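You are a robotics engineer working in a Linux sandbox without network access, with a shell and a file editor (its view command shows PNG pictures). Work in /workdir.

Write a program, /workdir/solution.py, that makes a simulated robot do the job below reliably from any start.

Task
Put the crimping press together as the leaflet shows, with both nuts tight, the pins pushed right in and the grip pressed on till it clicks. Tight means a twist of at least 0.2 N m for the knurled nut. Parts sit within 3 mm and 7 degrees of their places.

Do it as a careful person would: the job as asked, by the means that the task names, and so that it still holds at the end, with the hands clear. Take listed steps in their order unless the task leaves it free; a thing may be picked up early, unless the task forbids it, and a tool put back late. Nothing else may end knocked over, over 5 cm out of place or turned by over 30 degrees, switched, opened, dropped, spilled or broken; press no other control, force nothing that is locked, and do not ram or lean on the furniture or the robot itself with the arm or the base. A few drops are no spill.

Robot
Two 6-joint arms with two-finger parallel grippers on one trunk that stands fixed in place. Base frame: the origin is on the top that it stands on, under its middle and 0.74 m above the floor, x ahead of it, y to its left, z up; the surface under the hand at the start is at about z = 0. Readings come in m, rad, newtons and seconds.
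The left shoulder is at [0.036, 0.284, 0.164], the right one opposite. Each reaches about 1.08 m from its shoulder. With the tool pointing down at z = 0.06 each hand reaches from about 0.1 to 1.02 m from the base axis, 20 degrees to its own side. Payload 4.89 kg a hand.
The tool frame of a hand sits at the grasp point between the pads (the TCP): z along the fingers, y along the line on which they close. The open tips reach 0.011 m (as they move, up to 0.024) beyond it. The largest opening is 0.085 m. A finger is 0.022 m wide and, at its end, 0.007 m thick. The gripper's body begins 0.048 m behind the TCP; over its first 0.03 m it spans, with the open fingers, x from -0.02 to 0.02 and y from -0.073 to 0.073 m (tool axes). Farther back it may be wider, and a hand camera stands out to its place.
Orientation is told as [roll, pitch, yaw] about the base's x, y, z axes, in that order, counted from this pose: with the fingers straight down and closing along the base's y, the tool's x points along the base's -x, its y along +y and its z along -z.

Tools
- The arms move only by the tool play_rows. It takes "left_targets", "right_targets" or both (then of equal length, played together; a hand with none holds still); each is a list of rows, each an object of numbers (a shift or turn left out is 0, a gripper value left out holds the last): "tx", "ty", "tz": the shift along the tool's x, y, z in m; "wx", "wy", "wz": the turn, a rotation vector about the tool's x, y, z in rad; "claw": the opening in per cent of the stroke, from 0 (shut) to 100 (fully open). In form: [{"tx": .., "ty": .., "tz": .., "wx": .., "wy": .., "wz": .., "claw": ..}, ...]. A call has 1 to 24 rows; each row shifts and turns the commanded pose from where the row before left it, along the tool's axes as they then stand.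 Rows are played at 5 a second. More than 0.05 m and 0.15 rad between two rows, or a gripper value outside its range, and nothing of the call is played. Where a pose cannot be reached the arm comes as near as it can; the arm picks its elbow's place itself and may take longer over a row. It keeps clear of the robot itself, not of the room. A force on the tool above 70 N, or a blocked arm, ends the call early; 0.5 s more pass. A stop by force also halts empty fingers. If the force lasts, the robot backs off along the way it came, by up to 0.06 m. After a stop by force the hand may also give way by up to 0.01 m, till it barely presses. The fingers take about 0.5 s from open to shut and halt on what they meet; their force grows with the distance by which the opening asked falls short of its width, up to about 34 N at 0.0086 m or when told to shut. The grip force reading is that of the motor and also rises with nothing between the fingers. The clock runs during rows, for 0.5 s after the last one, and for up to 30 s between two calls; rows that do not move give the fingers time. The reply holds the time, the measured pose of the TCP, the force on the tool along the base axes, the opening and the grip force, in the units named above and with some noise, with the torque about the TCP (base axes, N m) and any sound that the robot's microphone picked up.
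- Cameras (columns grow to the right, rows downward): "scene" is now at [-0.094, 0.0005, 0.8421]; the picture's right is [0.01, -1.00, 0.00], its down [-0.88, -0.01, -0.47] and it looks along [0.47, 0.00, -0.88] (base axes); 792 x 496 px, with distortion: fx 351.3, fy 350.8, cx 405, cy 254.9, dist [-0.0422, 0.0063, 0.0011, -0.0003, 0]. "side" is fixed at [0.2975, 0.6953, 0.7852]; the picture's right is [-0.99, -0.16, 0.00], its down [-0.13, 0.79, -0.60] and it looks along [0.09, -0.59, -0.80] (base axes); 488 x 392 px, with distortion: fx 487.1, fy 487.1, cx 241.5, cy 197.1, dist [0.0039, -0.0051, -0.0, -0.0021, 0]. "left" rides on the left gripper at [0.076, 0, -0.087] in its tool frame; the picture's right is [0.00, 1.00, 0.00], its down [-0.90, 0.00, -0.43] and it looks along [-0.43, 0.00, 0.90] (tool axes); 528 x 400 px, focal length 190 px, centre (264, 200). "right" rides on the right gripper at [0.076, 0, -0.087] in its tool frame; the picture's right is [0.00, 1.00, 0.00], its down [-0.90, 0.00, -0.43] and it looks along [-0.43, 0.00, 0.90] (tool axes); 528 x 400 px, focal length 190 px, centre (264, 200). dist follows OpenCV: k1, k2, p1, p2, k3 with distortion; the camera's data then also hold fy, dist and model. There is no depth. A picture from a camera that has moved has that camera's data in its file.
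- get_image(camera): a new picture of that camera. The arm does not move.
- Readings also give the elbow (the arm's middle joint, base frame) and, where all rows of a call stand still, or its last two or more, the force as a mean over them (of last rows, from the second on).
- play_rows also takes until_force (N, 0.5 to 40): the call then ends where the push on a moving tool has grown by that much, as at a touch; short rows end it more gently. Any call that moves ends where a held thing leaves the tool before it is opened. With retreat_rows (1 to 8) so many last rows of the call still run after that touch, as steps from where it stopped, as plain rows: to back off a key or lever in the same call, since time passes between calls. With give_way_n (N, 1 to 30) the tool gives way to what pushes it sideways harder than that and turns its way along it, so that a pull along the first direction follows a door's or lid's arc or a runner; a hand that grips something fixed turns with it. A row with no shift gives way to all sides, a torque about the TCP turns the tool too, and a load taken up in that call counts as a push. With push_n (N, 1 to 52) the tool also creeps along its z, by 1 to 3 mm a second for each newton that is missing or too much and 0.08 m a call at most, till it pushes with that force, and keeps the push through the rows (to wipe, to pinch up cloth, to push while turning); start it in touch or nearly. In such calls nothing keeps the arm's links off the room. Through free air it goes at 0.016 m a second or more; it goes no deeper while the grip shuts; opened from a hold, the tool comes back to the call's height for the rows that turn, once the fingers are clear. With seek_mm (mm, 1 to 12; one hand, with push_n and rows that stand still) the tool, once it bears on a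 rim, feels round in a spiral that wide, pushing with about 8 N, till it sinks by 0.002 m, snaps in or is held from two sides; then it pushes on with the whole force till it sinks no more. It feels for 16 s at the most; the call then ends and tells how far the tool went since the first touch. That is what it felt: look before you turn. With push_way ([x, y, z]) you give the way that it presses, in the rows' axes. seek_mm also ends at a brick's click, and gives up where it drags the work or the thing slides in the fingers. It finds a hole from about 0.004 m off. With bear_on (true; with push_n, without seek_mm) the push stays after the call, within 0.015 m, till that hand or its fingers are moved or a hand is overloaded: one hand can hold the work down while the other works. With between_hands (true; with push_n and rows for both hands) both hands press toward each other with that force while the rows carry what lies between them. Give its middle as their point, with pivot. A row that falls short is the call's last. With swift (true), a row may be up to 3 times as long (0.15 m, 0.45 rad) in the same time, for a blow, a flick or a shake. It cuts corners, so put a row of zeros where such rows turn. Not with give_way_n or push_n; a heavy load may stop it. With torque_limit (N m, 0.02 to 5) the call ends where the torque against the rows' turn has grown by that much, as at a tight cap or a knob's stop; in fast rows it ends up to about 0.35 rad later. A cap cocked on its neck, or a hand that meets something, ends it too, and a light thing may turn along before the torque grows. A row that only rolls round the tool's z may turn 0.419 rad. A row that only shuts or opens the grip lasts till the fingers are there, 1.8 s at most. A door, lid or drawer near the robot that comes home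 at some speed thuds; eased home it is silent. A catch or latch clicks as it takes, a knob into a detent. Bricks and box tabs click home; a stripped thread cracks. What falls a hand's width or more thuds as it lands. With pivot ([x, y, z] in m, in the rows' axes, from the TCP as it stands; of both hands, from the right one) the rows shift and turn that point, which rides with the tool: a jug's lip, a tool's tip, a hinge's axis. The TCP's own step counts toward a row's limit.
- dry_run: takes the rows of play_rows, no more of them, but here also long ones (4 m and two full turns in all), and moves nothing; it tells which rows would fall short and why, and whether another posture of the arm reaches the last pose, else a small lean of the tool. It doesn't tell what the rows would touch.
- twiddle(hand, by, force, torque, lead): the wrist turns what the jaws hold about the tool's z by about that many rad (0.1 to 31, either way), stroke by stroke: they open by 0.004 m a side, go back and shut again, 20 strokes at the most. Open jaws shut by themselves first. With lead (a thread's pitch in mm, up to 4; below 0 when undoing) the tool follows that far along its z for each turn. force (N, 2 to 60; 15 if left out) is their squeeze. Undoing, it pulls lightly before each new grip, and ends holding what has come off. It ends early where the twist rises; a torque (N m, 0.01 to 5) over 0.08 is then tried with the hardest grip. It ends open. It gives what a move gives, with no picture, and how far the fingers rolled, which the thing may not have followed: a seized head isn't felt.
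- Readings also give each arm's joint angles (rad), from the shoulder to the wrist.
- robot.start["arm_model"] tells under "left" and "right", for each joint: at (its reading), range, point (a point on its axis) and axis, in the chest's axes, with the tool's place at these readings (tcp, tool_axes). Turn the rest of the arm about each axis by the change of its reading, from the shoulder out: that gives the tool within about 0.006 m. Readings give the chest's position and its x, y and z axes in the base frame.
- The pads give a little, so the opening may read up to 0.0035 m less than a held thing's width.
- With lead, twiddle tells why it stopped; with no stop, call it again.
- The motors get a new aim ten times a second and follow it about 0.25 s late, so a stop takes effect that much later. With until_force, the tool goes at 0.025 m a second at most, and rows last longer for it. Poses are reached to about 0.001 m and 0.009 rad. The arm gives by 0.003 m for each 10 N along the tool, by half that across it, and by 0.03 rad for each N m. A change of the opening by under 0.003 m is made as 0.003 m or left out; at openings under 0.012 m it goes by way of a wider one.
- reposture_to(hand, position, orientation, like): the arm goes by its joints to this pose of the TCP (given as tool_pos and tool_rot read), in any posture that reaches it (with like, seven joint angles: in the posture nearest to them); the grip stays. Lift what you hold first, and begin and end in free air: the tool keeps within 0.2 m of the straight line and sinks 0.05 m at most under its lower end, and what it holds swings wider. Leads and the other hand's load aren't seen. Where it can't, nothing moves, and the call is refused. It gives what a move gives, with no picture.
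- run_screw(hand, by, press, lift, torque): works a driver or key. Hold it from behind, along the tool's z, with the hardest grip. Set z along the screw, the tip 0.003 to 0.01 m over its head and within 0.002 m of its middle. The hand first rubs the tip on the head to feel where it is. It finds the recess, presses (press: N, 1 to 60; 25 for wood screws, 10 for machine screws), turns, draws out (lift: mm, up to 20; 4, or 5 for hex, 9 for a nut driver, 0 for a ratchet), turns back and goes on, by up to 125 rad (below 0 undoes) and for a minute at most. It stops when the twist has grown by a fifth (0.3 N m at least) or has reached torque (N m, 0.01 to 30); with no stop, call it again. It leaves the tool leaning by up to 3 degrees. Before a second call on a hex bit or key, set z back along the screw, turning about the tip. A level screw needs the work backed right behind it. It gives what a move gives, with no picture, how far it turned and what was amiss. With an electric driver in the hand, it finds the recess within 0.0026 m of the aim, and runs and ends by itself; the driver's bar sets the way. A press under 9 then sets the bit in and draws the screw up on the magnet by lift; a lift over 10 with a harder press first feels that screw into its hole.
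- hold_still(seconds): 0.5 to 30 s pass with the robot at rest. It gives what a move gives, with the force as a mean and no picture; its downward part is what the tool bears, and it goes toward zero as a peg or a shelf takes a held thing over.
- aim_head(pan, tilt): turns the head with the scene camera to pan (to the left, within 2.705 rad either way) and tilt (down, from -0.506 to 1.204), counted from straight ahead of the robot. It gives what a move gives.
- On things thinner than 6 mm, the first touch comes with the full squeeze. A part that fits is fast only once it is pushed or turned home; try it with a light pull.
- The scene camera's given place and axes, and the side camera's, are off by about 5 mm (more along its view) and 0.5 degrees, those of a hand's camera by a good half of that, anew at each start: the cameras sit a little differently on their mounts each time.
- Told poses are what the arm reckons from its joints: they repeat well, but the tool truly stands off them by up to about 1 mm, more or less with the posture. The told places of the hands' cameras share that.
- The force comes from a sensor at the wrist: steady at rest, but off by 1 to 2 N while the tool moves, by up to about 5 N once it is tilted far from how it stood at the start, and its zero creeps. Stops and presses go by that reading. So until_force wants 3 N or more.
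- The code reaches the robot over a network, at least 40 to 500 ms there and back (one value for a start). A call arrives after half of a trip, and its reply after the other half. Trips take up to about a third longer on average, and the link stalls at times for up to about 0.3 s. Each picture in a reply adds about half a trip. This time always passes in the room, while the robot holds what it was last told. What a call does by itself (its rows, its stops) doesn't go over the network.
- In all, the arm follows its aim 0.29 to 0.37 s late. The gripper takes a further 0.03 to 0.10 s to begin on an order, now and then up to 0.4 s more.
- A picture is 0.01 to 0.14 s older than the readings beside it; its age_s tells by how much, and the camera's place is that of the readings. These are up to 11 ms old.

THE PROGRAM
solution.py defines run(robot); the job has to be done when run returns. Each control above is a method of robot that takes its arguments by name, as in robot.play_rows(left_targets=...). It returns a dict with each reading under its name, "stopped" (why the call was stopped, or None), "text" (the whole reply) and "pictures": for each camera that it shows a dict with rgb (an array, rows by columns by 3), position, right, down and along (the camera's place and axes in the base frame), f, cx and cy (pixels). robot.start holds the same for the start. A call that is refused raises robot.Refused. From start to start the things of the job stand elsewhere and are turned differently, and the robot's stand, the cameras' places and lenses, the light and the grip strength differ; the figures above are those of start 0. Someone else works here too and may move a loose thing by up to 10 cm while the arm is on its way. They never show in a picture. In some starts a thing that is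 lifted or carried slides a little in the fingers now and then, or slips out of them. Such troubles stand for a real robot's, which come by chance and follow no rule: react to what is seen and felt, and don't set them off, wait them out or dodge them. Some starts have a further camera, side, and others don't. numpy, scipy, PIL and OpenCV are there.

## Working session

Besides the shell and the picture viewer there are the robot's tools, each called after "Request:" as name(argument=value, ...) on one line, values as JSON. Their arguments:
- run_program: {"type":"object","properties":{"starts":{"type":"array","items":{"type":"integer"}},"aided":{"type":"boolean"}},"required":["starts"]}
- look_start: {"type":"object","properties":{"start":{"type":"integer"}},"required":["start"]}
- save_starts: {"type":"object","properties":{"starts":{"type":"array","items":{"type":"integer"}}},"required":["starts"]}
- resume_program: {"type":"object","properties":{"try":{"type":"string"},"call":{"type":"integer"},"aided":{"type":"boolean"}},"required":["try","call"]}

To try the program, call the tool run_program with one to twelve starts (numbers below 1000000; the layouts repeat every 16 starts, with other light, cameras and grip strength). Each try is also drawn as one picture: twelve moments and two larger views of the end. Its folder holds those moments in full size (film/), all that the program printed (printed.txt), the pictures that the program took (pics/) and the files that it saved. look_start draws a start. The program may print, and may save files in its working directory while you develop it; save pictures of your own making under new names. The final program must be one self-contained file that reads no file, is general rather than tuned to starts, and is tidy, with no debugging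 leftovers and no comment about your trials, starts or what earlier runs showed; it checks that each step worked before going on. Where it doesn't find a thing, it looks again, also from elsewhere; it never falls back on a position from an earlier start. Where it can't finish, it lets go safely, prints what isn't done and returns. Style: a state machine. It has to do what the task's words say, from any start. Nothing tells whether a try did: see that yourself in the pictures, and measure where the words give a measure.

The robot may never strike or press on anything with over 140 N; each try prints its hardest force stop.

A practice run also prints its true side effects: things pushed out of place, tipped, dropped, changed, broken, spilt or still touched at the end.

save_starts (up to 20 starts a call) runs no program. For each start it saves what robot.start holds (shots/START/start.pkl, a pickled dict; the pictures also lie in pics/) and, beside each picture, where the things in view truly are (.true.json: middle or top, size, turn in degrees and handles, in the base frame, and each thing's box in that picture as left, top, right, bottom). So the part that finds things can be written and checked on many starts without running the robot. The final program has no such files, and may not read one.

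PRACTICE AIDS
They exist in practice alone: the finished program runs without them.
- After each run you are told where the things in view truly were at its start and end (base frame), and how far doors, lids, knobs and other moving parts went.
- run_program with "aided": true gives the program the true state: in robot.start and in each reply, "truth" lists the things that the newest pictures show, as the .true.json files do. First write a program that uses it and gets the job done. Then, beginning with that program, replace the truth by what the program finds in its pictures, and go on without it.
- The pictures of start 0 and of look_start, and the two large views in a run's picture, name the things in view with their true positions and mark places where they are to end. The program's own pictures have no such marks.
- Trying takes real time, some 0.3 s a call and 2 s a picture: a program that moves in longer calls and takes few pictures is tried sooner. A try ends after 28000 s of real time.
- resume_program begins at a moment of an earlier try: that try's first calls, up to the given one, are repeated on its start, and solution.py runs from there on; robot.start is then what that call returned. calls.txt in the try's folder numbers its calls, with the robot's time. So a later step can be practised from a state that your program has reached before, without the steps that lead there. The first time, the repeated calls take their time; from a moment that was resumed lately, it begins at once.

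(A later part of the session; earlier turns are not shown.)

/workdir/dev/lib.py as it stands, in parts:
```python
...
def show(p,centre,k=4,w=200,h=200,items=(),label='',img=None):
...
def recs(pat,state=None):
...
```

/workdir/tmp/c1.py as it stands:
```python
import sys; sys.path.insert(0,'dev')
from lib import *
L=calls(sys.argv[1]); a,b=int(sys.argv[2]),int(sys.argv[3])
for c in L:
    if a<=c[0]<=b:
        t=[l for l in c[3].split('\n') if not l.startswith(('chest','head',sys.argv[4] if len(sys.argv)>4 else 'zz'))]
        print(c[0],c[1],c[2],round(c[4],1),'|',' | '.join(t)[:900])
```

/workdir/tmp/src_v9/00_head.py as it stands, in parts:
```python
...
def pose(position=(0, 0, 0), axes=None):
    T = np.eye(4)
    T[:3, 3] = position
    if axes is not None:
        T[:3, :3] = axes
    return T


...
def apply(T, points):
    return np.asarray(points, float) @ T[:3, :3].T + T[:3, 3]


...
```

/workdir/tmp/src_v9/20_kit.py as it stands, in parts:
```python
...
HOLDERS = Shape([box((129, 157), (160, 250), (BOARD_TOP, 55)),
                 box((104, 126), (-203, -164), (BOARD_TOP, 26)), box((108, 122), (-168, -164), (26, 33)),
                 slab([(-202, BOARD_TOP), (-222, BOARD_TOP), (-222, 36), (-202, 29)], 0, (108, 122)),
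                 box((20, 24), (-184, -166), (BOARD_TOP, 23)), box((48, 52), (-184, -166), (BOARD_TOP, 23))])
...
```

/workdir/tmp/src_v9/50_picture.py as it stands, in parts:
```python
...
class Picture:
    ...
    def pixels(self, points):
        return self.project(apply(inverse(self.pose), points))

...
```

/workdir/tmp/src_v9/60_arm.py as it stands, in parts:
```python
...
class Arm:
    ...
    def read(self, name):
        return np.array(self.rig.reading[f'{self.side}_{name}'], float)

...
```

View /workdir/tmp/a.png

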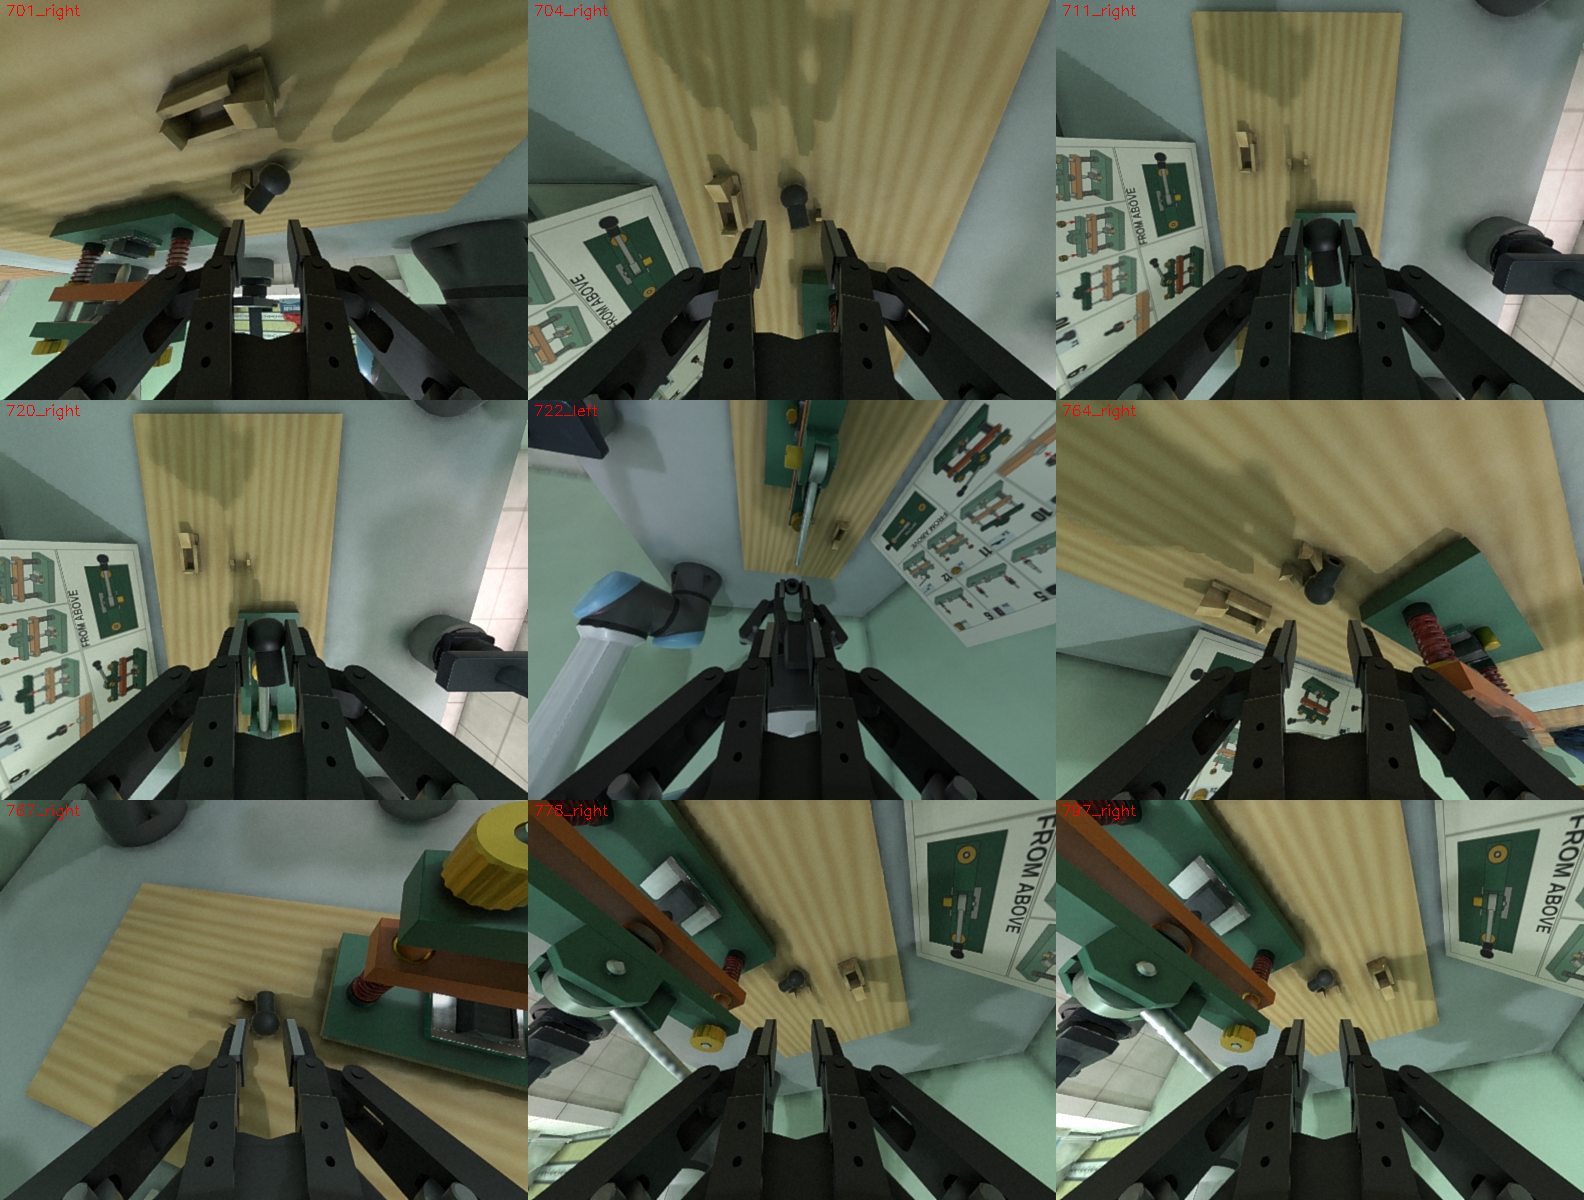

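```bash
cd /workdir && cat dev/lib.py | head -80; python3 tmp/c1.py runs/031_start320 711 712 left; python3 tmp/c1.py runs/031_start320 728 729 right;  python3 tmp/c1.py runs/031_start320 745 746 left; python3 tmp/c1.py runs/031_start320 760 761 right; python3 tmp/c1.py runs/031_start320 635 636 left
```

```text
import glob,pickle,sys,os,time,json
for _f in sorted(glob.glob('/workdir/src/*.py')): exec(compile(open(_f).read(),_f,'exec'))
sys.path.insert(0,'/workdir/tmp')
from vw import tile
def start(s): return pickle.load(open(f'/workdir/shots/{s}/start.pkl','rb'))
def survey(s):
    d=pickle.load(open(glob.glob(f'/workdir/runs/00[56]_start{s}/survey.pkl')[0],'rb'))
    mounts={k:Estimate(CAMERA,(3,3,3,.006,.006,.006)) for k in('left','right')}
    pics=[Picture(v['shot'],v['tool'],mounts[v['side']],v['opening']) for v in d['views']]
    for p,v in zip(pics,d['views']): p.name=v['side']+v['name']; p.shot=v['shot']; p.read=v['tool']
    return d['frame'],pics,mounts
def truth(s):
    seen={}
    for f in glob.glob(f'/workdir/shots/{s}/pics/*.true.json'):
        for t in json.load(open(f))['things']: seen[(t['name'],tuple(t['centre']))]=t
    return [(n,np.array(c)*1000,t) for (n,c),t in sorted(seen.items())]
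def show(p,centre,k=4,w=200,h=200,items=(),label='',img=None):
    c=p.pixels(np.array([centre],float))[0]
    M=np.array([[-k,0,k*c[0]+w/2],[0,-k,k*c[1]+h/2]])
    im=cv2.warpAffine(np.ascontiguousarray(p.rgb[:,:,::-1] if img is None else img),M,(w,h),flags=cv2.INTER_CUBIC); im=(255*(im/255.)**0.8).astype(np.uint8)
    for shape,T in items:
        u=Sighting(p,shape,Estimate(T),None).edges()[1]
        for a in u@M[:,:2].T+M[:,2]:
            if abs(a).max()<5000: cv2.circle(im,tuple(np.round(a*4).astype(int)),3,(255,0,255),-1,cv2.LINE_AA,2)
    cv2.putText(im,label,(3,12),0,0.42,(0,0,255),1)
    return im
np.set_printoptions(precision=2,suppress=True,linewidth=200)
def calibrated(s):
    F,pics,m=survey(s); f=f'/workdir/tmp/cal{s}.pkl'
    if not os.path.exists(f): G=calibrate(F,pics); pickle.dump((G,{k:v.pose for k,v in m.items()}),open(f,'wb'))
    G,mm=pickle.load(open(f,'rb'))
    for k in m: m[k].pose=mm[k]
    return G,pics
def bestviews(pics,c,n,bodies=()):
    ok=[p for p in pics if p.shows(np.array([c],float),bodies)[0]]
    return sorted(ok,key=lambda p:np.linalg.norm(p.pose[:3,3]-c))[:n]
def closeup(name,side,s=2,d='runs/003_start2'):
    shot=pickle.load(open(f'/workdir/{d}/v_{name}.pkl','rb'))
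    G,mm=pickle.load(open(f'/workdir/tmp/cal{s}.pkl','rb'))
    axes=Rotation.from_matrix(np.stack([shot['right'],shot['down'],shot['along']],1)).as_matrix()
    tool=pose(1000*shot['position'],axes)@inverse(CAMERA)@shift(-0.28,0.48,0)
    p=Picture(shot,tool,Estimate(mm[side]),85); p.wood=[(BOARD,G)]; p.name=name; return p
def found(s):
    K={k.name:k for k in KINDS}
    return [Thing(K[n],T) for n,T in pickle.load(open(f'/workdir/tmp/found{s}.pkl','rb'))[0]]
class FakeRobot:
    Refused=RuntimeError
    def __init__(s,i): s.start=start(i)
FEET=[np.array(v,float) for v in([60,420,0],[60,-420,0],[-15,0,0])]
def note(*a): print('   ',*a)
def off(A,B):
    D=inverse(A)@B
    return f'<{D[:3,3]} {(turn_of(D)*1000).round().astype(int)}>'
class Rec:
    """One recorded look: picture, world, held part."""
    def __init__(s,d,l):
        s.d,s.l,s.call,s.state,s.side,s.done=d,l,l['calls'],l['state'],l['side'],l['done']; s.i=['left','right'].index(s.side)
        s.held=l['held'][s.i]; s.name=f"{os.path.basename(d)[:3]}s{d.split('start')[1]}c{s.call}"
    def world(s):
        w=World(s.l['frame'],FEET)
        for k,T,flat,fitted in s.l['things']: w.things.append(Thing(KINDS[k],T,flat)); w.things[-1].fitted=fitted
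        return w
    def picture(s):
        f=s.l['file']
        shot=dict(rgb=cv2.imread(f+'.png')[:,:,::-1].copy(),**{k:s.l[k] for k in('f','cx','cy')}) if 'f' in s.l else None
        if shot is None:
            j=json.load(open(f+'.json')); shot=dict(rgb=cv2.imread(f+'.png')[:,:,::-1].copy(),f=j['f'],cx=j['cx'],cy=j['cy'])
        p=Picture(shot,s.l['tool'],Estimate(s.l['mounts'][s.i],(3,3,3,.006,.006,.006)),s.l['opening']); p.wood=[(BOARD,s.l['frame'])]; p.name=s.name
        return p
    def rig(s):
        import types
        rig=Rig(FakeRobot(8)); rig.world=s.world; rig.reading=dict(rig.reading)
        for a,T,o,h,m in zip(rig.arms,s.l['poses'],s.l['openings'],s.l['held'],s.l['mounts']):
            e=Rotation.from_matrix((T@inverse(hanging()))[:3,:3]).as_euler('xyz')
            rig.reading.update({a.side+'_tool_pos':T[:3,3]/1000,a.side+'_tool_rot':e,a.side+'_opening':o/1000}); a.aim=T; a.mount.pose=m
            if h: a.take(Thing(KINDS[h[0]],np.eye(4)),h[1])
        return rigTraceback (most recent call last):
  File "/workdir/tmp/c1.py", line 3, in <module>
    L=calls(sys.argv[1]); a,b=int(sys.argv[2]),int(sys.argv[3])
  File "/workdir/dev/lib.py", line 95, in calls
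    def calls(pat): return pickle.load(open(glob.glob(f'/workdir/runs/{pat}')[0]+'/dev.pkl','rb'))['log']
                                            ~~~~~~~~~~~~~~~~~~~~~~~~~~~~~~~~~^^^
IndexError: list index out of range
Traceback (most recent call last):
  File "/workdir/tmp/c1.py", line 3, in <module>
    L=calls(sys.argv[1]); a,b=int(sys.argv[2]),int(sys.argv[3])
  File "/workdir/dev/lib.py", line 95, in calls
    def calls(pat): return pickle.load(open(glob.glob(f'/workdir/runs/{pat}')[0]+'/dev.pkl','rb'))['log']
                                            ~~~~~~~~~~~~~~~~~~~~~~~~~~~~~~~~~^^^
IndexError: list index out of range
Traceback (most recent call last):
  File "/workdir/tmp/c1.py", line 3, in <module>
    L=calls(sys.argv[1]); a,b=int(sys.argv[2]),int(sys.argv[3])
  File "/workdir/dev/lib.py", line 95, in calls
    def calls(pat): return pickle.load(open(glob.glob(f'/workdir/runs/{pat}')[0]+'/dev.pkl','rb'))['log']
                                            ~~~~~~~~~~~~~~~~~~~~~~~~~~~~~~~~~^^^
IndexError: list index out of range
Traceback (most recent call last):
  File "/workdir/tmp/c1.py", line 3, in <module>
    L=calls(sys.argv[1]); a,b=int(sys.argv[2]),int(sys.argv[3])
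  File "/workdir/dev/lib.py", line 95, in calls
    def calls(pat): return pickle.load(open(glob.glob(f'/workdir/runs/{pat}')[0]+'/dev.pkl','rb'))['log']
                                            ~~~~~~~~~~~~~~~~~~~~~~~~~~~~~~~~~^^^
IndexError: list index out of range
Traceback (most recent call last):
  File "/workdir/tmp/c1.py", line 3, in <module>
    L=calls(sys.argv[1]); a,b=int(sys.argv[2]),int(sys.argv[3])
  File "/workdir/dev/lib.py", line 95, in calls
    def calls(pat): return pickle.load(open(glob.glob(f'/workdir/runs/{pat}')[0]+'/dev.pkl','rb'))['log']
                                            ~~~~~~~~~~~~~~~~~~~~~~~~~~~~~~~~~^^^
IndexError: list index out of range
```

```bash
cd /workdir && cat src/65_plan.py
```

```text
# ---------------------------------------------------------------- choosing grasps and views

Hold = namedtuple('Hold', 'cost tool width')
Grasp = namedtuple('Grasp', 'cost arm hold pick opening delivery')
Delivery = namedtuple('Delivery', 'cost place short')
Delivery.__doc__ = "The part's pose in its place, and how far short of it the hand has to let go."
BACK_OFF, WITHDRAW, LET_GO = 58.0, 45.0, 7.0


def lean_cost(T, less=0.0):
    """Upright is best; a lean that lowers the camera is worst."""
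    lean = np.maximum(lean_of(T) - less, 0)
    return 2 * lean + 3 * lean ** 2 + 2 * np.clip(-T[..., 2, 0], 0, lean)


@functools.lru_cache(None)
def holds_of(kind):
    """Tool poses in the part's frame; those of a round part count for any turn about its axis."""
    holds = []
    for site in kind.sites:
        first = -Z if abs(site.closing[2]) < 0.1 else unit(cross(site.closing, Y))
        for closing in [site.closing] + [-site.closing] * (not kind.round):
            level = pose(site.centre, np.column_stack([cross(closing, first), closing, first]))
            depths = [(depth, 0.6 * k) for k, depth in enumerate(site.depths)] + [(2.0, 4.0)]
            offsets = [(0, 0)] + [(s * offset, cost) for offset, cost in ((5.5, 1.4), (8, 5)) for s in SIDES]
            for pitch, (depth, shallow), (offset, aside) in itertools.product(np.arange(-170, 181, 10), depths, offsets):
                tool = level @ turn(pitch * DEG * Y) @ shift(offset, 0, depth - tip_reach(site.width))
                holds.append(Hold(site.cost + shallow + aside, tool, site.width))
    return holds


@functools.lru_cache(None)
def hold_is_sound(kind, k):
    """Whether only the pads touch the part."""
    hold = holds_of(kind)[k]
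    return kind.shape.gap(inverse(hold.tool), hand_balls(round(hold.width + 2)), 1.0) > 0.2


def tightness(gap):
    return max(4.0 - gap, 0) ** 2 / 3


class Planner:
    """Chooses the arm, the hold and the poses that take a part to a place."""

    def __init__(self, rig):
        self.rig, self.world = rig, rig.world

    def arm_cost(self, arm, T):
        """How awkward a tool pose is for an arm; None where it cannot take it."""
        room, own = arm.arm_gaps(T, arm.neighbours(parked=True))
        if min(room, own) < arm.MARGIN + 3 or any(distance(T, B) < 60 and twist(T, B) < 0.25 for B in arm.barred):
            return None
        return max(45 - own, 0) / 12 + max(abs(arm.linkage.solve(T)[5]) - 2.0, 0) * 3

    def can_withdraw(self, T, hold):
        balls = hand_balls(round(hold.width + LET_GO))
        return all(self.world.gap(placed(T @ shift(z=-back), balls), least=1.0) > 0.5 for back in np.linspace(0, WITHDRAW, 5)[1:])

    def delivery(self, arm, step, hold):
        """The best way to bring a part so held to its place; or None."""
        world, best = self.world, None
        way = world.frame[:3, :3] @ step.way
        places = step.places(world.frame, hold.tool)
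        tools = places @ hold.tool
        costs = lean_cost(tools) + 1.2 * (1 + tools[:, :3, 0] @ world.frame[:3, 0])
        for k in np.argsort(costs):
            if best and costs[k] >= best.cost:
                break
            ends = [pose(-back * way) @ tools[k] for back in (step.drop, step.run + 10)]
            awkward = [self.arm_cost(arm, T) for T in ends] if lean_of(tools[k]) <= step.lean + 0.01 else [None]
            if None in awkward:
                continue
            gap, short = 9.0, None
            for back in np.r_[np.arange(step.run + 10, step.drop, -8), np.arange(step.drop, 0, -2), 0]:
                here = world.gap(placed(pose(-back * way) @ tools[k], hand_balls(round(hold.width + LET_GO))), least=5.0)
                if here < (0.8 if back <= 0 or back > step.drop else 2.0):
                    break
                gap, short = min(gap, here), back
            if short is not None and short <= step.drop and self.can_withdraw(pose(-short * way) @ tools[k], hold):
                cost = costs[k] + max(awkward) + short / 20 + tightness(gap) / 3
                if not best or cost < best.cost:
                    best = Delivery(cost, places[k], short)
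        return best

    def pick_cost(self, thing, hold, pick):
        """The cost and the opening for taking a thing at a tool pose; or None."""
        options = []
        for spare in (11, 6):
            balls, gap = hand_balls(round(hold.width + spare)), 4.0
            for back in (0, 7, 15, 25, BACK_OFF):
                near = placed(pick @ shift(z=-back), balls)
                gap = min(self.world.gap(near, [thing], gap), thing.shape.gap(thing.pose, near, gap) + 1.0)
                if gap < 1.2:
                    break
            else:
                options.append((tightness(gap) + (11 - spare) / 5, hold.width + spare))
                if gap > 3:
                    break
        return min(options, default=None)

    def candidates(self, thing, step, arms):
        """Ways to take a thing, (least cost, cost of the pick's pose, arm, number of the hold, tool pose), best first."""
        kind, world = thing.kind, self.world
        holds = holds_of(kind)
        tools = np.array([hold.tool for hold in holds])
        picks = variants(kind, thing.pose)[:, None] @ tools
        finals = variants(kind, world.frame @ step.place)[:, None] @ tools
        tips = np.array([box((-11, 11), np.array([-10, 10]) + hold.width / 2 * np.array([-1, 1]), [tip_reach(hold.width)])
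                         for hold in holds])
        tips = tips @ picks[..., :3, :3].swapaxes(2, 3) + picks[..., None, :3, 3]
        possible = ((lean_of(picks) < 62 * DEG) & (lean_of(finals).min(0) < step.lean + step.slant + 0.01)
                    & ((tips[..., 2] - world.ground(tips)).min(2) > 1.2))
        # Only a hold on its flat faces sets a lever straight that is not just as its holder kept it.
        is_askew = kind is LEVER and not world.is_home(kind, thing.pose, 4, 4 * DEG)
        own, costs = np.array([hold.cost + 8 * (is_askew and hold.width < 10) for hold in holds]), []
        for arm in arms:
            away = (thing.centre - arm.linkage.foot) * (1, 1, 0)
            cost = (own + 1.3 * lean_cost(picks) + np.linalg.norm(away) / 200
                    + 0.6 * (1 + picks[..., :3, 0] @ unit(away + 300 * X)))
            if len(arms) == 1:
                cost = cost + 1.5 * np.linalg.norm(picks[..., :3, :3] - arm.aim[:3, :3], axis=(2, 3))
            costs.append(np.where(possible, cost, np.inf))
        floor = np.array(costs) + lean_cost(finals, step.slant).min(0)
        for a, v, k in zip(*np.unravel_index(np.argsort(floor, None)[:np.isfinite(floor).sum()], floor.shape)):
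            if hold_is_sound(kind, k):
                yield floor[a, v, k], costs[a][v, k], arms[a], k, picks[v, k]

    def grasp(self, thing, step, arms=None, ceiling=40.0):
        """The cheapest grasp of a thing that serves a step; or None."""
        best, deliveries, blocked, patience = None, {}, set(), 60
        for floor, cost, arm, k, pick in self.candidates(thing, step, arms or self.rig.arms):
            if floor > (best.cost - 0.2 if best else ceiling) or not patience:
                break
            hold, bearing = holds_of(thing.kind)[k], (arm, *np.r_[pick[:3, :3].ravel() * 20, pick[:3, 3] / 15].round())
            if bearing in blocked or deliveries.get((arm, k), True) is None:
                continue
            awkward = [self.arm_cost(arm, T) for T in (pick, pick @ shift(z=-BACK_OFF), shift(z=35) @ pick)]
            if None in awkward:
                blocked.add(bearing)
                continue
            patience -= best is not None
            taking = self.pick_cost(thing, hold, pick)
            if not taking or best and floor + max(awkward) + taking[0] > best.cost:
                continue
            if (arm, k) not in deliveries:
                deliveries[arm, k] = self.delivery(arm, step, hold)
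            if deliveries[arm, k]:
                cost += max(awkward) + taking[0] + deliveries[arm, k].cost
                if cost < (best.cost if best else ceiling):
                    best = Grasp(cost, arm, hold, pick, taking[1], deliveries[arm, k])
        return best

    def rests(self, thing, step, far=False):
        """Ways to set a part down on either half of the board, those that turn it most as the step needs it first."""
        kind, world = thing.kind, self.world

        def merit(spot):
            centre = (world.frame @ spot)[:3, 3]
            room = world.gap(np.array([[*centre + 20 * Z, 0.0]]), [thing, BOARD, TABLE], 200.0) - kind.shape.radius
            return min(room, 60, 3 * (world.board_edge(centre)[1] - kind.shape.radius) + 30) - abs(spot[0, 3] - 10) / 10 - np.linalg.norm(centre - thing.centre) / 25

        spots = [max((shift(x, s * y, BOARD_TOP) for x in range(-70, 101, 20) for y in range(10, 331, 20)), key=merit) for s in SIDES]
        spots.sort(key=lambda spot: distance(world.frame @ spot, thing.pose), reverse=far)
        rests = [Rest(kind, spot, down) for down, _ in kind.downs for spot in spots]
        steady = [shelf for shelf in SHELVES if shelf.kind is kind] + [rest for rest in rests if rest.is_steady]
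        return sorted(steady, key=lambda rest: round(step.tilt_of(rest.place) / (30 * DEG)))

    def helps(self, rest, thing, step):
        """Whether a rest turns a tipped part more as the step needs it, or is a shelf that it is not on yet."""
        is_new_shelf = rest in SHELVES and distance(thing.pose, self.world.frame @ rest.place) > 15
        return step.tilt_of(thing.pose) > 40 * DEG + (0 if is_new_shelf else step.tilt_of(rest.place))

    def options(self, things, step, far=False):
        """Things and steps with a ceiling for their cost: straight to the place if that is easy, else by way of a rest.

        With far, a rest that does not turn the part is sought on the board's other half, where the other arm can take over.
        """
        yield from ((thing, step, 16.0) for thing in things)
        for thing in things:
            better = [rest for rest in self.rests(thing, step) if self.helps(rest, thing, step)]
            others = [rest for rest in self.rests(thing, step, far) if not self.helps(rest, thing, step)]
            yield from ((thing, way, 40.0) for way in better + [step] + others)

    def views(self, arm, marks, earlier, near, ranges, bodies):
        """Tool poses from which the camera sees some points well and from another side than the earlier eyes, best first."""
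        options, centre = [], marks.mean(0)
        for yaw, slant in itertools.product(np.arange(0, 360, 20) * DEG, np.array([8, 25, 42, 55, 68]) * DEG):
            sight = np.sin(slant) * np.array([np.cos(yaw), np.sin(yaw), 0]) - np.cos(slant) * Z
            shown = in_sight(marks, centre - max(ranges) * sight, bodies).mean()
            alike = sum(max(55 * DEG - angle(sight, centre - eye), 0) for eye in earlier)
            for reach in ranges if shown > 0.2 else ():
                T = pose(centre - reach * sight) @ hanging(yaw, 20 * DEG - slant) @ pose(-CAMERA[:3, 3])
                options.append((twist(T, near) + 9 * alike + reach / 60 + 2 * abs(slant - 36 * DEG) - 8 * shown, T))
        for _, T in sorted(options, key=lambda option: option[0]):
            awkward = self.arm_cost(arm, T)
            if awkward is not None and awkward < 2.4:
                yield T
```

```bash
cd /workdir && sed -n 80,110p dev/lib.py; python3 tmp/c1.py 031_start320 711 712 left | cut -c1-600; python3 tmp/c1.py 031_start320 728 729 right| cut -c1-600;  python3 tmp/c1.py 031_start320 745 746 left| cut -c1-600; python3 tmp/c1.py 031_start320 760 761 right| cut -c1-600; python3 tmp/c1.py 031_start320 635 636 left| cut -c1-600
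```

```text
        return rig
    @property
    def arm(s): return s.rig.arms[s.i]
    @property
    def watch(s): return Watch(s.rig,Planner(s.rig))
def recs(pat,state=None):
    out=[]
    for d in sorted(glob.glob(f'/workdir/runs/{pat}' if 'start' in pat else f'/workdir/runs/{pat}*')):
        if not os.path.exists(d+'/dev.pkl'): continue
        ls=pickle.load(open(d+'/dev.pkl','rb'))['looks']
        fs=sorted((f[:-4] for f in glob.glob(d+'/pics/*.png') if f.endswith(('_left.png','_right.png'))),key=lambda f:int(os.path.basename(f).split('_')[0]))
        for l,f in zip(ls,fs[-len(ls):]):
            assert f.endswith(l['side']); l['file']=f
        out+=[Rec(d,l) for l in ls if state in(None,l['state'])]
    return out
def calls(pat): return pickle.load(open(glob.glob(f'/workdir/runs/{pat}')[0]+'/dev.pkl','rb'))['log']
class KinRobot(FakeRobot):
    """Follows rows exactly; no contacts.  hook(name,kw) may give a dict of overrides."""
    def __init__(s,i,width=0):
        super().__init__(i); s.r=dict(s.start); s.width=width; s.n=0; s.hook=lambda n,k:{}; s.time=0
        s.T={k:pose(1000*np.array(s.r[k+'_tool_pos']))@hanging(*s.r[k+'_tool_rot'][::-1]) for k in('left','right')}
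        s.L={k:Linkage(s.r['arm_model'][k],1000*np.array(s.r['chest position'])) for k in s.T}
    def put(s,k,T):
        s.T[k]=T; q=s.L[k].solve(T,False); j=list(s.r[k+'_joint angles']); last=j[-1]*s.L[k].spin_sign
        j[-1]=(last+wrap(q[5]-last))*s.L[k].spin_sign; assert abs(j[-1])<3.06,'joint 6'
        s.r.update({k+'_tool_pos':T[:3,3]/1000,k+'_tool_rot':Rotation.from_matrix((T@inverse(hanging()))[:3,:3]).as_euler('xyz'),k+'_joint angles':j})
    def play_rows(s,**kw):
        s.r=dict(s.r,text='',stopped=None); s.n+=1
        for k in s.T:
            rows=kw.get(k+'_targets',[]); assert len(rows)<=24; s.time+=len(rows)*0.2+0.5*bool(rows)
            for w in rows:
711 play_rows {} 1659.0 | clock: 1659.0 | right_tool_pos: [0.3791, -0.1023, 0.0727] | right_tool_rot: [-0.176, 0.738, 0.174] | right_wrist_force: [-1.7, -0.6, -1.4] | right_wrist_torque: [0.0, -0.04, 0.01] | right_opening: 0.0237 | right_grasp_force: 0.0 | right_joint angles: [0.468, 0.485, 0.0, 1.688, 1.419, 1.548, 0.215] | right_elbow: [0.234, -0.3241, 0.54] | right joints allow a turn about the tool's z of: [2.793, -3.142]
712 play_rows {'until_force': 4.0} 1662.0 | clock: 1662.0 | right_tool_pos: [0.3543, -0.115, 0.0429] | right_tool_rot: [-0.18, 0.736, 0.174] | right_wrist_force: [-0.6, -3.0, 0.0] | right_wrist_torque: [-0.02, -0.08, 0.04] | right_opening: 0.0239 | right_grasp_force: 1.2 | right_joint angles: [0.468, 0.476, 0.0, 1.799, 1.522, 1.55, 0.216] | right_elbow: [0.2311, -0.3261, 0.5421] | right joints allow a turn about the tool's z of: [2.793, -3.142] | stopped in row 9 (right hand): the force on the tool changed by as much as was asked; the commanded pose now lies on the row's line, as far along as 
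728 play_rows {} 1718.7 | clock: 1718.7 | left_tool_pos: [0.3792, -0.1012, 0.0849] | left_tool_rot: [-0.14, 0.387, 0.238] | left_wrist_force: [0.7, 3.0, 0.0] | left_wrist_torque: [-0.36, 0.07, 0.18] | left_opening: 0.0315 | left_grasp_force: 0.2 | left_joint angles: [0.644, 0.442, 0.0, 1.749, 2.047, 1.185, 0.88] | left_elbow: [0.2012, 0.306, 0.548] | left joints allow a turn about the tool's z of: [3.84, -2.094]
729 play_rows {'until_force': 4.0} 1721.4 | clock: 1721.4 | left_tool_pos: [0.3674, -0.1099, 0.0498] | left_tool_rot: [-0.142, 0.386, 0.236] | left_wrist_force: [0.8, 3.1, 0.6] | left_wrist_torque: [-0.41, 0.05, 0.19] | left_opening: 0.0315 | left_grasp_force: 0.5 | left_joint angles: [0.667, 0.492, 0.0, 1.784, 2.145, 1.182, 0.906] | left_elbow: [0.213, 0.29, 0.5388] | left joints allow a turn about the tool's z of: [3.84, -2.094] | stopped in row 9 (left hand): the force on the tool changed by as much as was asked; the commanded pose now lies on the row's line, as far along as the tool got
745 play_rows {} 1767.8 | clock: 1767.8 | right_tool_pos: [0.3801, -0.1004, 0.0852] | right_tool_rot: [-0.142, 0.386, 0.234] | right_wrist_force: [-1.7, -0.2, -0.9] | right_wrist_torque: [-0.02, -0.17, 0.05] | right_opening: 0.0315 | right_grasp_force: 0.0 | right_joint angles: [0.504, 0.281, 0.0, 1.901, 1.775, 1.607, 0.25] | right_elbow: [0.1601, -0.3571, 0.5721] | right joints allow a turn about the tool's z of: [2.793, -3.316]
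746 play_rows {'until_force': 4.0} 1770.5 | clock: 1770.5 | right_tool_pos: [0.3676, -0.1089, 0.0499] | right_tool_rot: [-0.143, 0.386, 0.234] | right_wrist_force: [-1.3, 0.2, 0.2] | right_wrist_torque: [0.01, -0.18, 0.04] | right_opening: 0.0315 | right_grasp_force: 0.0 | right_joint angles: [0.501, 0.307, 0.0, 1.981, 1.88, 1.609, 0.248] | right_elbow: [0.1691, -0.352, 0.5691] | right joints allow a turn about the tool's z of: [2.793, -3.316] | stopped in row 9 (right hand): the force on the tool changed by as much as was asked; the commanded pose now lies on the row's line, as far along as t
760 play_rows {} 1812.4 | clock: 1812.4 | left_tool_pos: [0.3779, -0.1027, 0.0725] | left_tool_rot: [-0.182, 0.728, 0.183] | left_wrist_force: [1.2, 4.3, -1.0] | left_wrist_torque: [-0.51, 0.16, 0.36] | left_opening: 0.0237 | left_grasp_force: 0.1 | left_joint angles: [0.56, 0.562, 0.0, 1.634, 1.74, 0.958, 0.667] | left_elbow: [0.248, 0.2941, 0.5241] | left joints allow a turn about the tool's z of: [3.665, -2.269]
761 play_rows {'until_force': 4.0} 1815.2 | clock: 1815.2 | left_tool_pos: [0.3528, -0.115, 0.0429] | left_tool_rot: [-0.182, 0.728, 0.183] | left_wrist_force: [1.5, 3.5, -1.0] | left_wrist_torque: [-0.53, 0.15, 0.41] | left_opening: 0.0239 | left_grasp_force: 0.6 | left_joint angles: [0.599, 0.59, 0.0, 1.689, 1.85, 0.941, 0.71] | left_elbow: [0.2512, 0.281, 0.5169] | left joints allow a turn about the tool's z of: [3.665, -2.269] | stopped in row 9 (left hand): the force on the tool changed by as much as was asked; the commanded pose now lies on the row's line, as far along as the tool got
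635 play_rows {} 1457.7 | clock: 1457.7 | right_tool_pos: [0.3756, -0.1505, 0.083] | right_tool_rot: [0.131, -0.038, 1.47] | right_wrist_force: [-1.2, 0.5, -0.6] | right_wrist_torque: [-0.06, -0.18, -0.01] | right_opening: 0.0288 | right_grasp_force: 0.1 | right_joint angles: [0.323, 0.031, 0.0, 2.25, 2.178, 1.484, -1.154] | right_elbow: [0.07, -0.409, 0.5889] | right joints allow a turn about the tool's z of: [4.189, -1.745]
636 play_rows {'until_force': 4.0} 1459.5 | clock: 1459.5 | right_tool_pos: [0.3739, -0.1498, 0.067] | right_tool_rot: [0.131, -0.038, 1.47] | right_wrist_force: [-1.5, 0.9, -0.3] | right_wrist_torque: [-0.09, -0.15, -0.01] | right_opening: 0.0288 | right_grasp_force: 0.3 | right_joint angles: [0.326, 0.063, 0.0, 2.272, 2.231, 1.482, -1.152] | right_elbow: [0.083, -0.4049, 0.588] | right joints allow a turn about the tool's z of: [4.189, -1.745] | stopped in row 5 (right hand): the force on the tool changed by as much as was asked; the commanded pose now lies on the row's line, as far along as
```

```bash
cd /workdir && cat > tmp/h1.py <<'E'
exec(open('/workdir/dev/lib.py').read())
rs=[r for r in recs(sys.argv[1]) if int(sys.argv[2])<=r.call<=int(sys.argv[3])]; ims=[]
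for r in rs:
    F=r.l['frame']; c=apply(F,np.array([[36,-175,18.]]))[0]
    p=r.picture; u=p.pixels(c[None])[0]
    d=np.linalg.norm(p.pose[:3,3]-c)
    if not(20<u[0]<508 and 20<u[1]<230) or d>260: continue
    k=d/30
    im=show(p,c,k=k,w=390,h=300,label=f"{r.call} d{d:.0f}")
    M=np.array([[-k,0,k*u[0]+195],[0,-k,k*u[1]+150]])
    for P in HOLDERS.pieces[-2:]:
        q=p.pixels(apply(F,np.array(P,float)))@M[:,:2].T+M[:,2]
        for a in q: cv2.circle(im,tuple(np.round(a).astype(int)),2,(255,0,255),-1)
    ims.append((d,im))
ims=[im for d,im in sorted(ims,key=lambda a:a[0])][:12]
ims+=[0*ims[0]]*(-len(ims)%4)
cv2.imwrite('tmp/a.png',np.vstack([np.hstack(ims[i:i+4]) for i in range(0,len(ims),4)]))
E
python3 tmp/h1.py 031_start320 590 790
```

```text
(no output)
```

View /workdir/tmp/a.png

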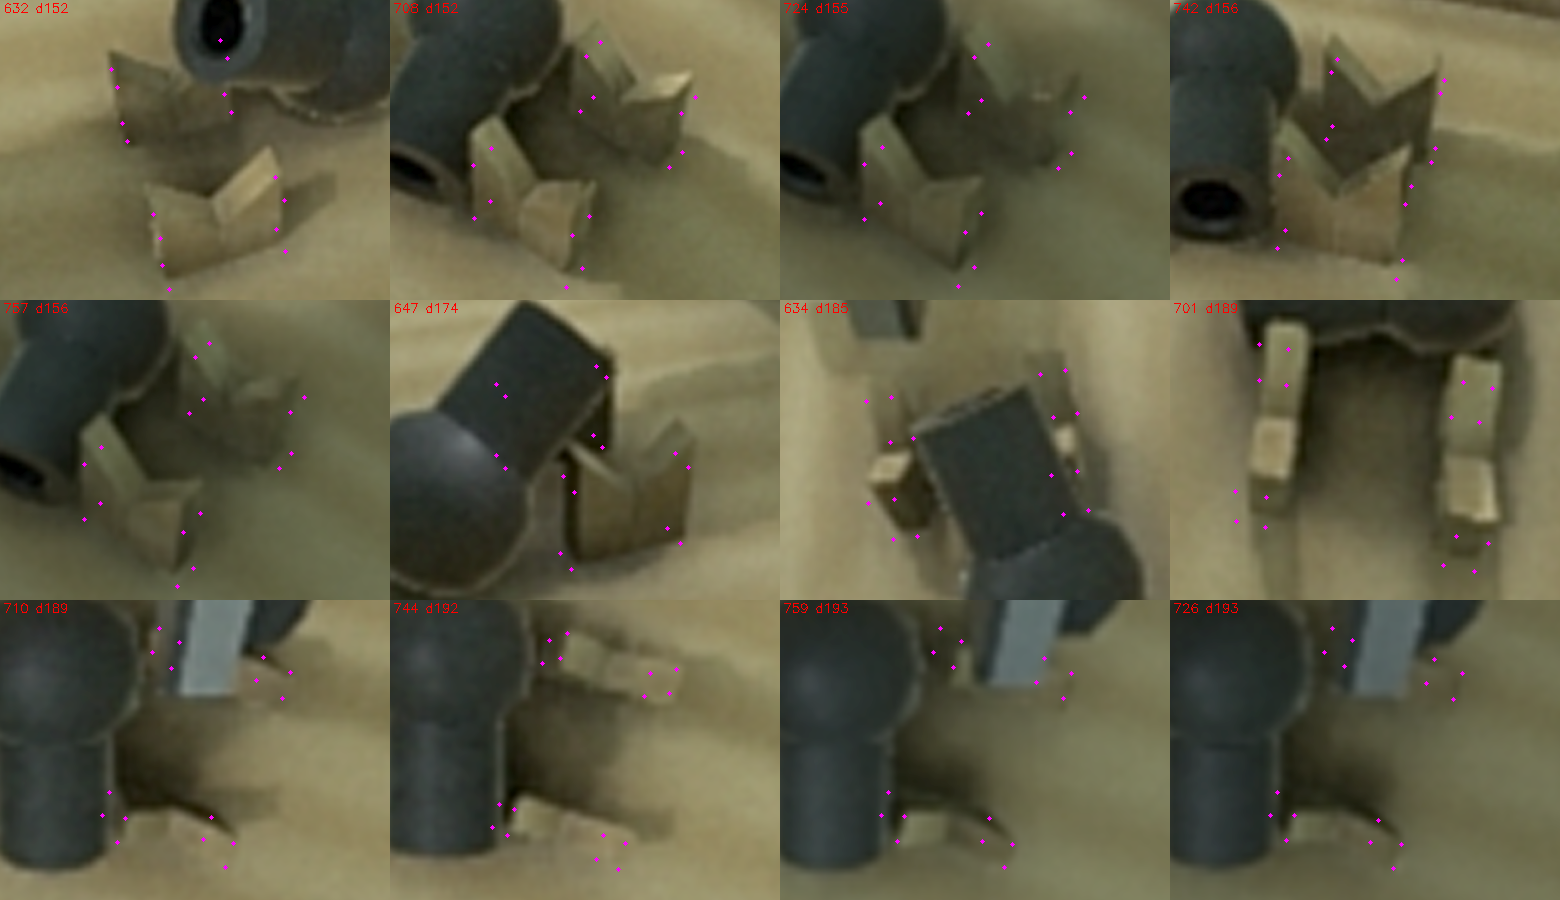

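```bash
cd /workdir && cat src/70_watch.py
```

```text
# ---------------------------------------------------------------- watching the work

# Places of the left camera in the press frame, with the tool's yaw and pitch in degrees; the right ones mirror them.
SURVEY = [(170, 300, 290, 0, 0), (20, 330, 290, 0, 10), (-100, 250, 290, 0, 25), (-20, 90, 290, 0, 20),
          (90, 110, 290, 0, 0), (-10, 70, 270, -90, 0), (-90, 0, 220, 0, -10)]
WIDER_SURVEY = [(-110, 140, 240, -40, 30), (-60, 300, 230, 0, 35), (40, 470, 250, 30, 15), (200, 450, 240, 0, 10),
                (230, 290, 230, -20, 15), (110, 200, 230, 0, 0), (130, 110, 260, -90, 10), (-50, 170, 250, -90, 0)]
LOCAL, PUSHED = (1.2, 1.2, 0.01, 1e-4, 1e-4, 0.003), (5, 5, 0.01, 1e-4, 1e-4, 0.03)
GRIPPED, SLID = (0.3, 0.1, 0.05, 0.003, 0.003, 0.003), (3, 0.2, 3, 0.02, 0.1, 0.02)


class Watch:
    """Takes pictures and keeps the world in step with them."""

    def __init__(self, rig, planner):
        self.rig, self.world, self.planner = rig, rig.world, planner

    def look(self, arm):
        picture = arm.look()
        picture.wood = [(BOARD, self.world.frame)]
        return picture

    def look_from(self, arm, poses):
        """A list with the picture from the first of the tool poses to which there is a way; else an empty one."""
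        for T in itertools.islice((T for T in poses if arm.hand_gap(T, arm.opening) > 14), 6):
            way = arm.route(arm.aim, T, arm.opening)
            if way:
                with contextlib.suppress(OutOfReach):
                    arm.follow(way, rest=2)
                    return [self.look(arm)]
        return []

    def look_at(self, arm, marks, eyes, ranges=(160, 200, 260), skip=(), near=None):
        """As look_from, for a view of some points from another side than that of the eyes."""
        bodies = self.world.bodies([TABLE, BOARD, *skip]) + arm.other.screen
        return self.look_from(arm, self.planner.views(arm, marks, eyes, arm.aim if near is None else near, ranges, bodies))

    def look_round(self, arm, marks, count, **more):
        """Pictures of some points from several sides; by the other arm where this one finds no view."""
        pictures = []
        for looker in (arm, arm.other):
            for _ in range(0 if pictures else count):
                looker.other.park()
                pictures += self.look_at(looker, marks, [p.eye for p in pictures], **more)
        arm.other.park()
        return pictures

    def survey(self, round_):
        """Pictures of the whole work area; each round looks from other places."""
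        pictures = []
        aside = turn(2.4 * round_ * Z)[:3, 0] * 45 * (round_ > 1)
        for arm, side in zip(self.rig.arms, SIDES):
            arm.other.park()
            for x, y, z, yaw, pitch in WIDER_SURVEY if round_ % 2 else SURVEY:
                eye = self.world.frame @ pose(aside + (x, side * y, z)) @ hanging(side * yaw * DEG, pitch * DEG)
                pictures += self.look_from(arm, [shift(z=up) @ eye @ pose(-CAMERA[:3, 3]) for up in (0, 50, 100)])
        return pictures

    def refit(self, thing, pictures):
        """The best guess of a loose thing's pose: near the one that it had, or one that looks like it."""
        views = pictures, self.world.bodies([TABLE, BOARD, thing])
        finder = Finder(self.world, pictures)
        guesses = [finder.identify(thing.kind, [(thing.pose, spread)], views, span, 1)
                   for spread in ([FLAT, FREE] if len(pictures) > 1 else [FLAT]) for span in (0, 8)]
        if self.world.is_home(thing.kind, thing.pose, 25):
            guesses.append(finder.at_home(thing.kind, [thing]))
        best = max(guesses, key=lambda g: g.evidence * (1 - min(np.linalg.norm(g.centre - thing.centre) / 25, 0.2)))
        lookalikes = thing.kind.lookalikes if len(pictures) > 1 else []
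        return strongest([best] + [finder.identify(thing.kind, [(best.pose @ R, FREE)], views, 4, 1) for R in lookalikes])

    def update(self, pictures):
        """Forget the loose things that are no longer where they were, and find those that are lacking."""
        finder = Finder(self.world, pictures)
        for thing in self.world.loose():
            views = [p for p in finder.views_of(thing.centre + 4 * Z, [thing])[0] if np.linalg.norm(p.eye - thing.centre) < 330]
            if views:
                guess = self.refit(thing, views)
                if guess.share < thing.kind.sure / 2 or np.linalg.norm(guess.centre - thing.centre) > 4:
                    note('gone', thing.kind.name, thing.centre, round(guess.share, 2), guess.centre)
                    self.world.things.remove(thing)
        finder.search(KINDS)

    def press_sightings(self, picture, frame, others):
        """Sightings of the base and the parts fitted to it, for an estimate of the press frame."""
        world = self.world
        members = [(BASE, world.frame, BASE)] + [(t.shape, t.pose, t) for t in world.things if t.fitted]
        change = frame.pose @ inverse(world.frame)
        return [Sighting(picture, shape, frame, [(body, change @ B) for body, B in world.bodies([TABLE, BOARD, key])] + list(others),
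                         offset=inverse(world.frame) @ T) for shape, T, key in members]

    def pushed_frame(self, picture, others):
        """The frame in which the press shows plainly, if it has been pushed a little; or None."""
        def fit(yaw):
            T, shifts = self.world.frame @ turn(yaw * DEG * Z), lattice(2, 30, 30, 0)
            support = sum(s.support(shifts, every=3) for s in self.press_sightings(picture, Estimate(T), others))
            frame = Estimate(pose(shifts[support.argmax()]) @ T, PUSHED)
            adjust(self.press_sightings(picture, frame, others), [frame])
            return agreement(self.press_sightings(picture, frame, others))[1], frame.pose

        share, frame = max(map(fit, range(-6, 7, 2)), key=lambda found: found[0])
        note('pushed', round(share, 2), off(self.world.frame, frame))
        return frame if share > 0.18 else None

    def local_frame(self, picture, focus, others=()):
        """The press frame, set right across the line of sight to a place: free of the errors of the arm."""
        world = self.world
        frame = Estimate(world.frame, LOCAL, pose(focus) @ swing(Z, focus - picture.eye))
        sightings = self.press_sightings(picture, frame, others)
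        adjust(sightings, [frame], (3, 2, 2))
        note('frame', round(agreement(sightings)[1], 2), apply(frame.pose @ inverse(world.frame), focus) - focus, turn_of(frame.pose @ inverse(world.frame)) * 1000)
        pushed = self.pushed_frame(picture, others) if agreement(sightings)[1] < -0.03 else None
        if pushed is not None:
            world.move_to(pushed)
            raise Trouble('the press has been pushed')
        return frame.pose

    def hold_fits(self, arm, pictures, tools):
        """The held part's pose in the tool frame as it was gripped and as it may have slid, each with its evidence.

        The tools are the holding hand's pose as each picture has it.
        """
        kind, pinch = arm.held.kind, shift(z=tip_reach(arm.opening) - 6)
        bodies = self.world.bodies([TABLE, BOARD])

        def sightings(T, spread=None):
            estimate = Estimate(T, spread, pinch)
            return [Sighting(p, kind.shape, estimate, bodies + (arm.screen if k else []), tool)
                    for k, (p, tool) in enumerate(zip(pictures, tools))]

        def fit(T, spread):
            seen = sightings(T, spread)
            adjust(seen, [seen[0].estimate], (3, 2, 2))
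            return Guess(*agreement(seen, kind.colour), kind, seen[0].estimate.pose, False)

        shifts, starts = lattice(1.2, 12, 0, 12), []
        for tilt in np.arange(-30, 31, 3) * DEG:
            T = pinch @ turn(tilt * Y) @ inverse(pinch) @ arm.held_at
            support = sum(s.support(shifts, kind.colour, 2) for s in sightings(T))
            starts.append((support.max(), pose(shifts[support.argmax()]) @ T))
        best = sorted(starts, key=lambda start: start[0])[-2:]
        return fit(arm.held_at, GRIPPED), strongest(fit(T, SLID) for T in [arm.held_at] + [T for _, T in best])

    def measure_hold(self, arm, doubt):
        """Look at the held part and the press, with the other arm too where the part seems to have slid.

        Gives the press frame and the part's pose in the tool frame.
        """
        picture, part = self.look(arm), (arm.held.shape, arm.pose @ arm.held_at)
        centre = apply(part[1], arm.held.shape.middle)
        frame = self.local_frame(picture, centre, [part])
        firm, slid = self.hold_fits(arm, [picture], [picture.tool])
        corners = arm.held.shape.corners
        drift = np.linalg.norm(picture.pixels(apply(picture.tool @ slid.pose, corners)) - picture.pixels(apply(part[1], corners)), axis=1)
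        note('in hand', round(firm.evidence), round(slid.evidence), round(firm.share, 2), round(slid.share, 2), 'drift', round(drift.mean(), 1), off(arm.held_at, slid.pose))
        if not doubt and (drift.mean() < 1.2 or slid.evidence < 1.5 * firm.evidence + 8):
            return frame, firm.pose
        for witness in self.look_at(arm.other, Thing(arm.held.kind, part[1]).marks, [picture.eye], (190, 230, 280)):
            tool = self.local_frame(witness, centre, [part] + arm.screen) @ inverse(frame) @ picture.tool
            firm, slid = self.hold_fits(arm, [picture, witness], [picture.tool, tool])
            note('witness', round(firm.evidence), round(slid.evidence), round(firm.share, 2), round(slid.share, 2), off(arm.held_at, slid.pose))
        arm.other.park()
        if max(firm.share, slid.share) < arm.held.kind.sure:
            raise Trouble(f'the {arm.held.kind.name} does not show in the hand')
        return frame, slid.pose if slid.evidence > firm.evidence + (0.1 if doubt else 0.3) * abs(firm.evidence) else firm.pose

    def check(self, thing, step, pictures):
        """How far short of its place a part is seen, and how well it shows there."""
        frames = [self.local_frame(picture, thing.centre) for picture in pictures]
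        bodies, place = self.world.bodies([TABLE, BOARD, thing]), inverse(self.world.frame) @ thing.pose

        def sightings(back):
            T = pose(-back * step.way) @ place
            estimate = Estimate(T, (0.7, 0.7, 0.7, 0.01, 0.01, 0.01), shift(*T[:3, 3]))
            return [Sighting(p, thing.shape, estimate, bodies, frame) for p, frame in zip(pictures, frames)]

        def fit(back):
            seen = sightings(back)
            adjust(seen, [seen[0].estimate], (3, 2, 2))
            return *agreement(seen, thing.kind.colour), (place - seen[0].estimate.pose)[:3, 3] @ step.way

        backs = np.arange(-3, step.run + 1, 1.0)
        support = sum(s.support(-np.outer(backs, step.way), thing.kind.colour) for s in sightings(0))
        there, elsewhere = fit(0), fit(backs[support.argmax()])
        note('check', np.round(there, 2), np.round(elsewhere, 2))
        _, share, short = elsewhere if elsewhere[0] > 1.25 * there[0] + 5 else there
        return short, share
```

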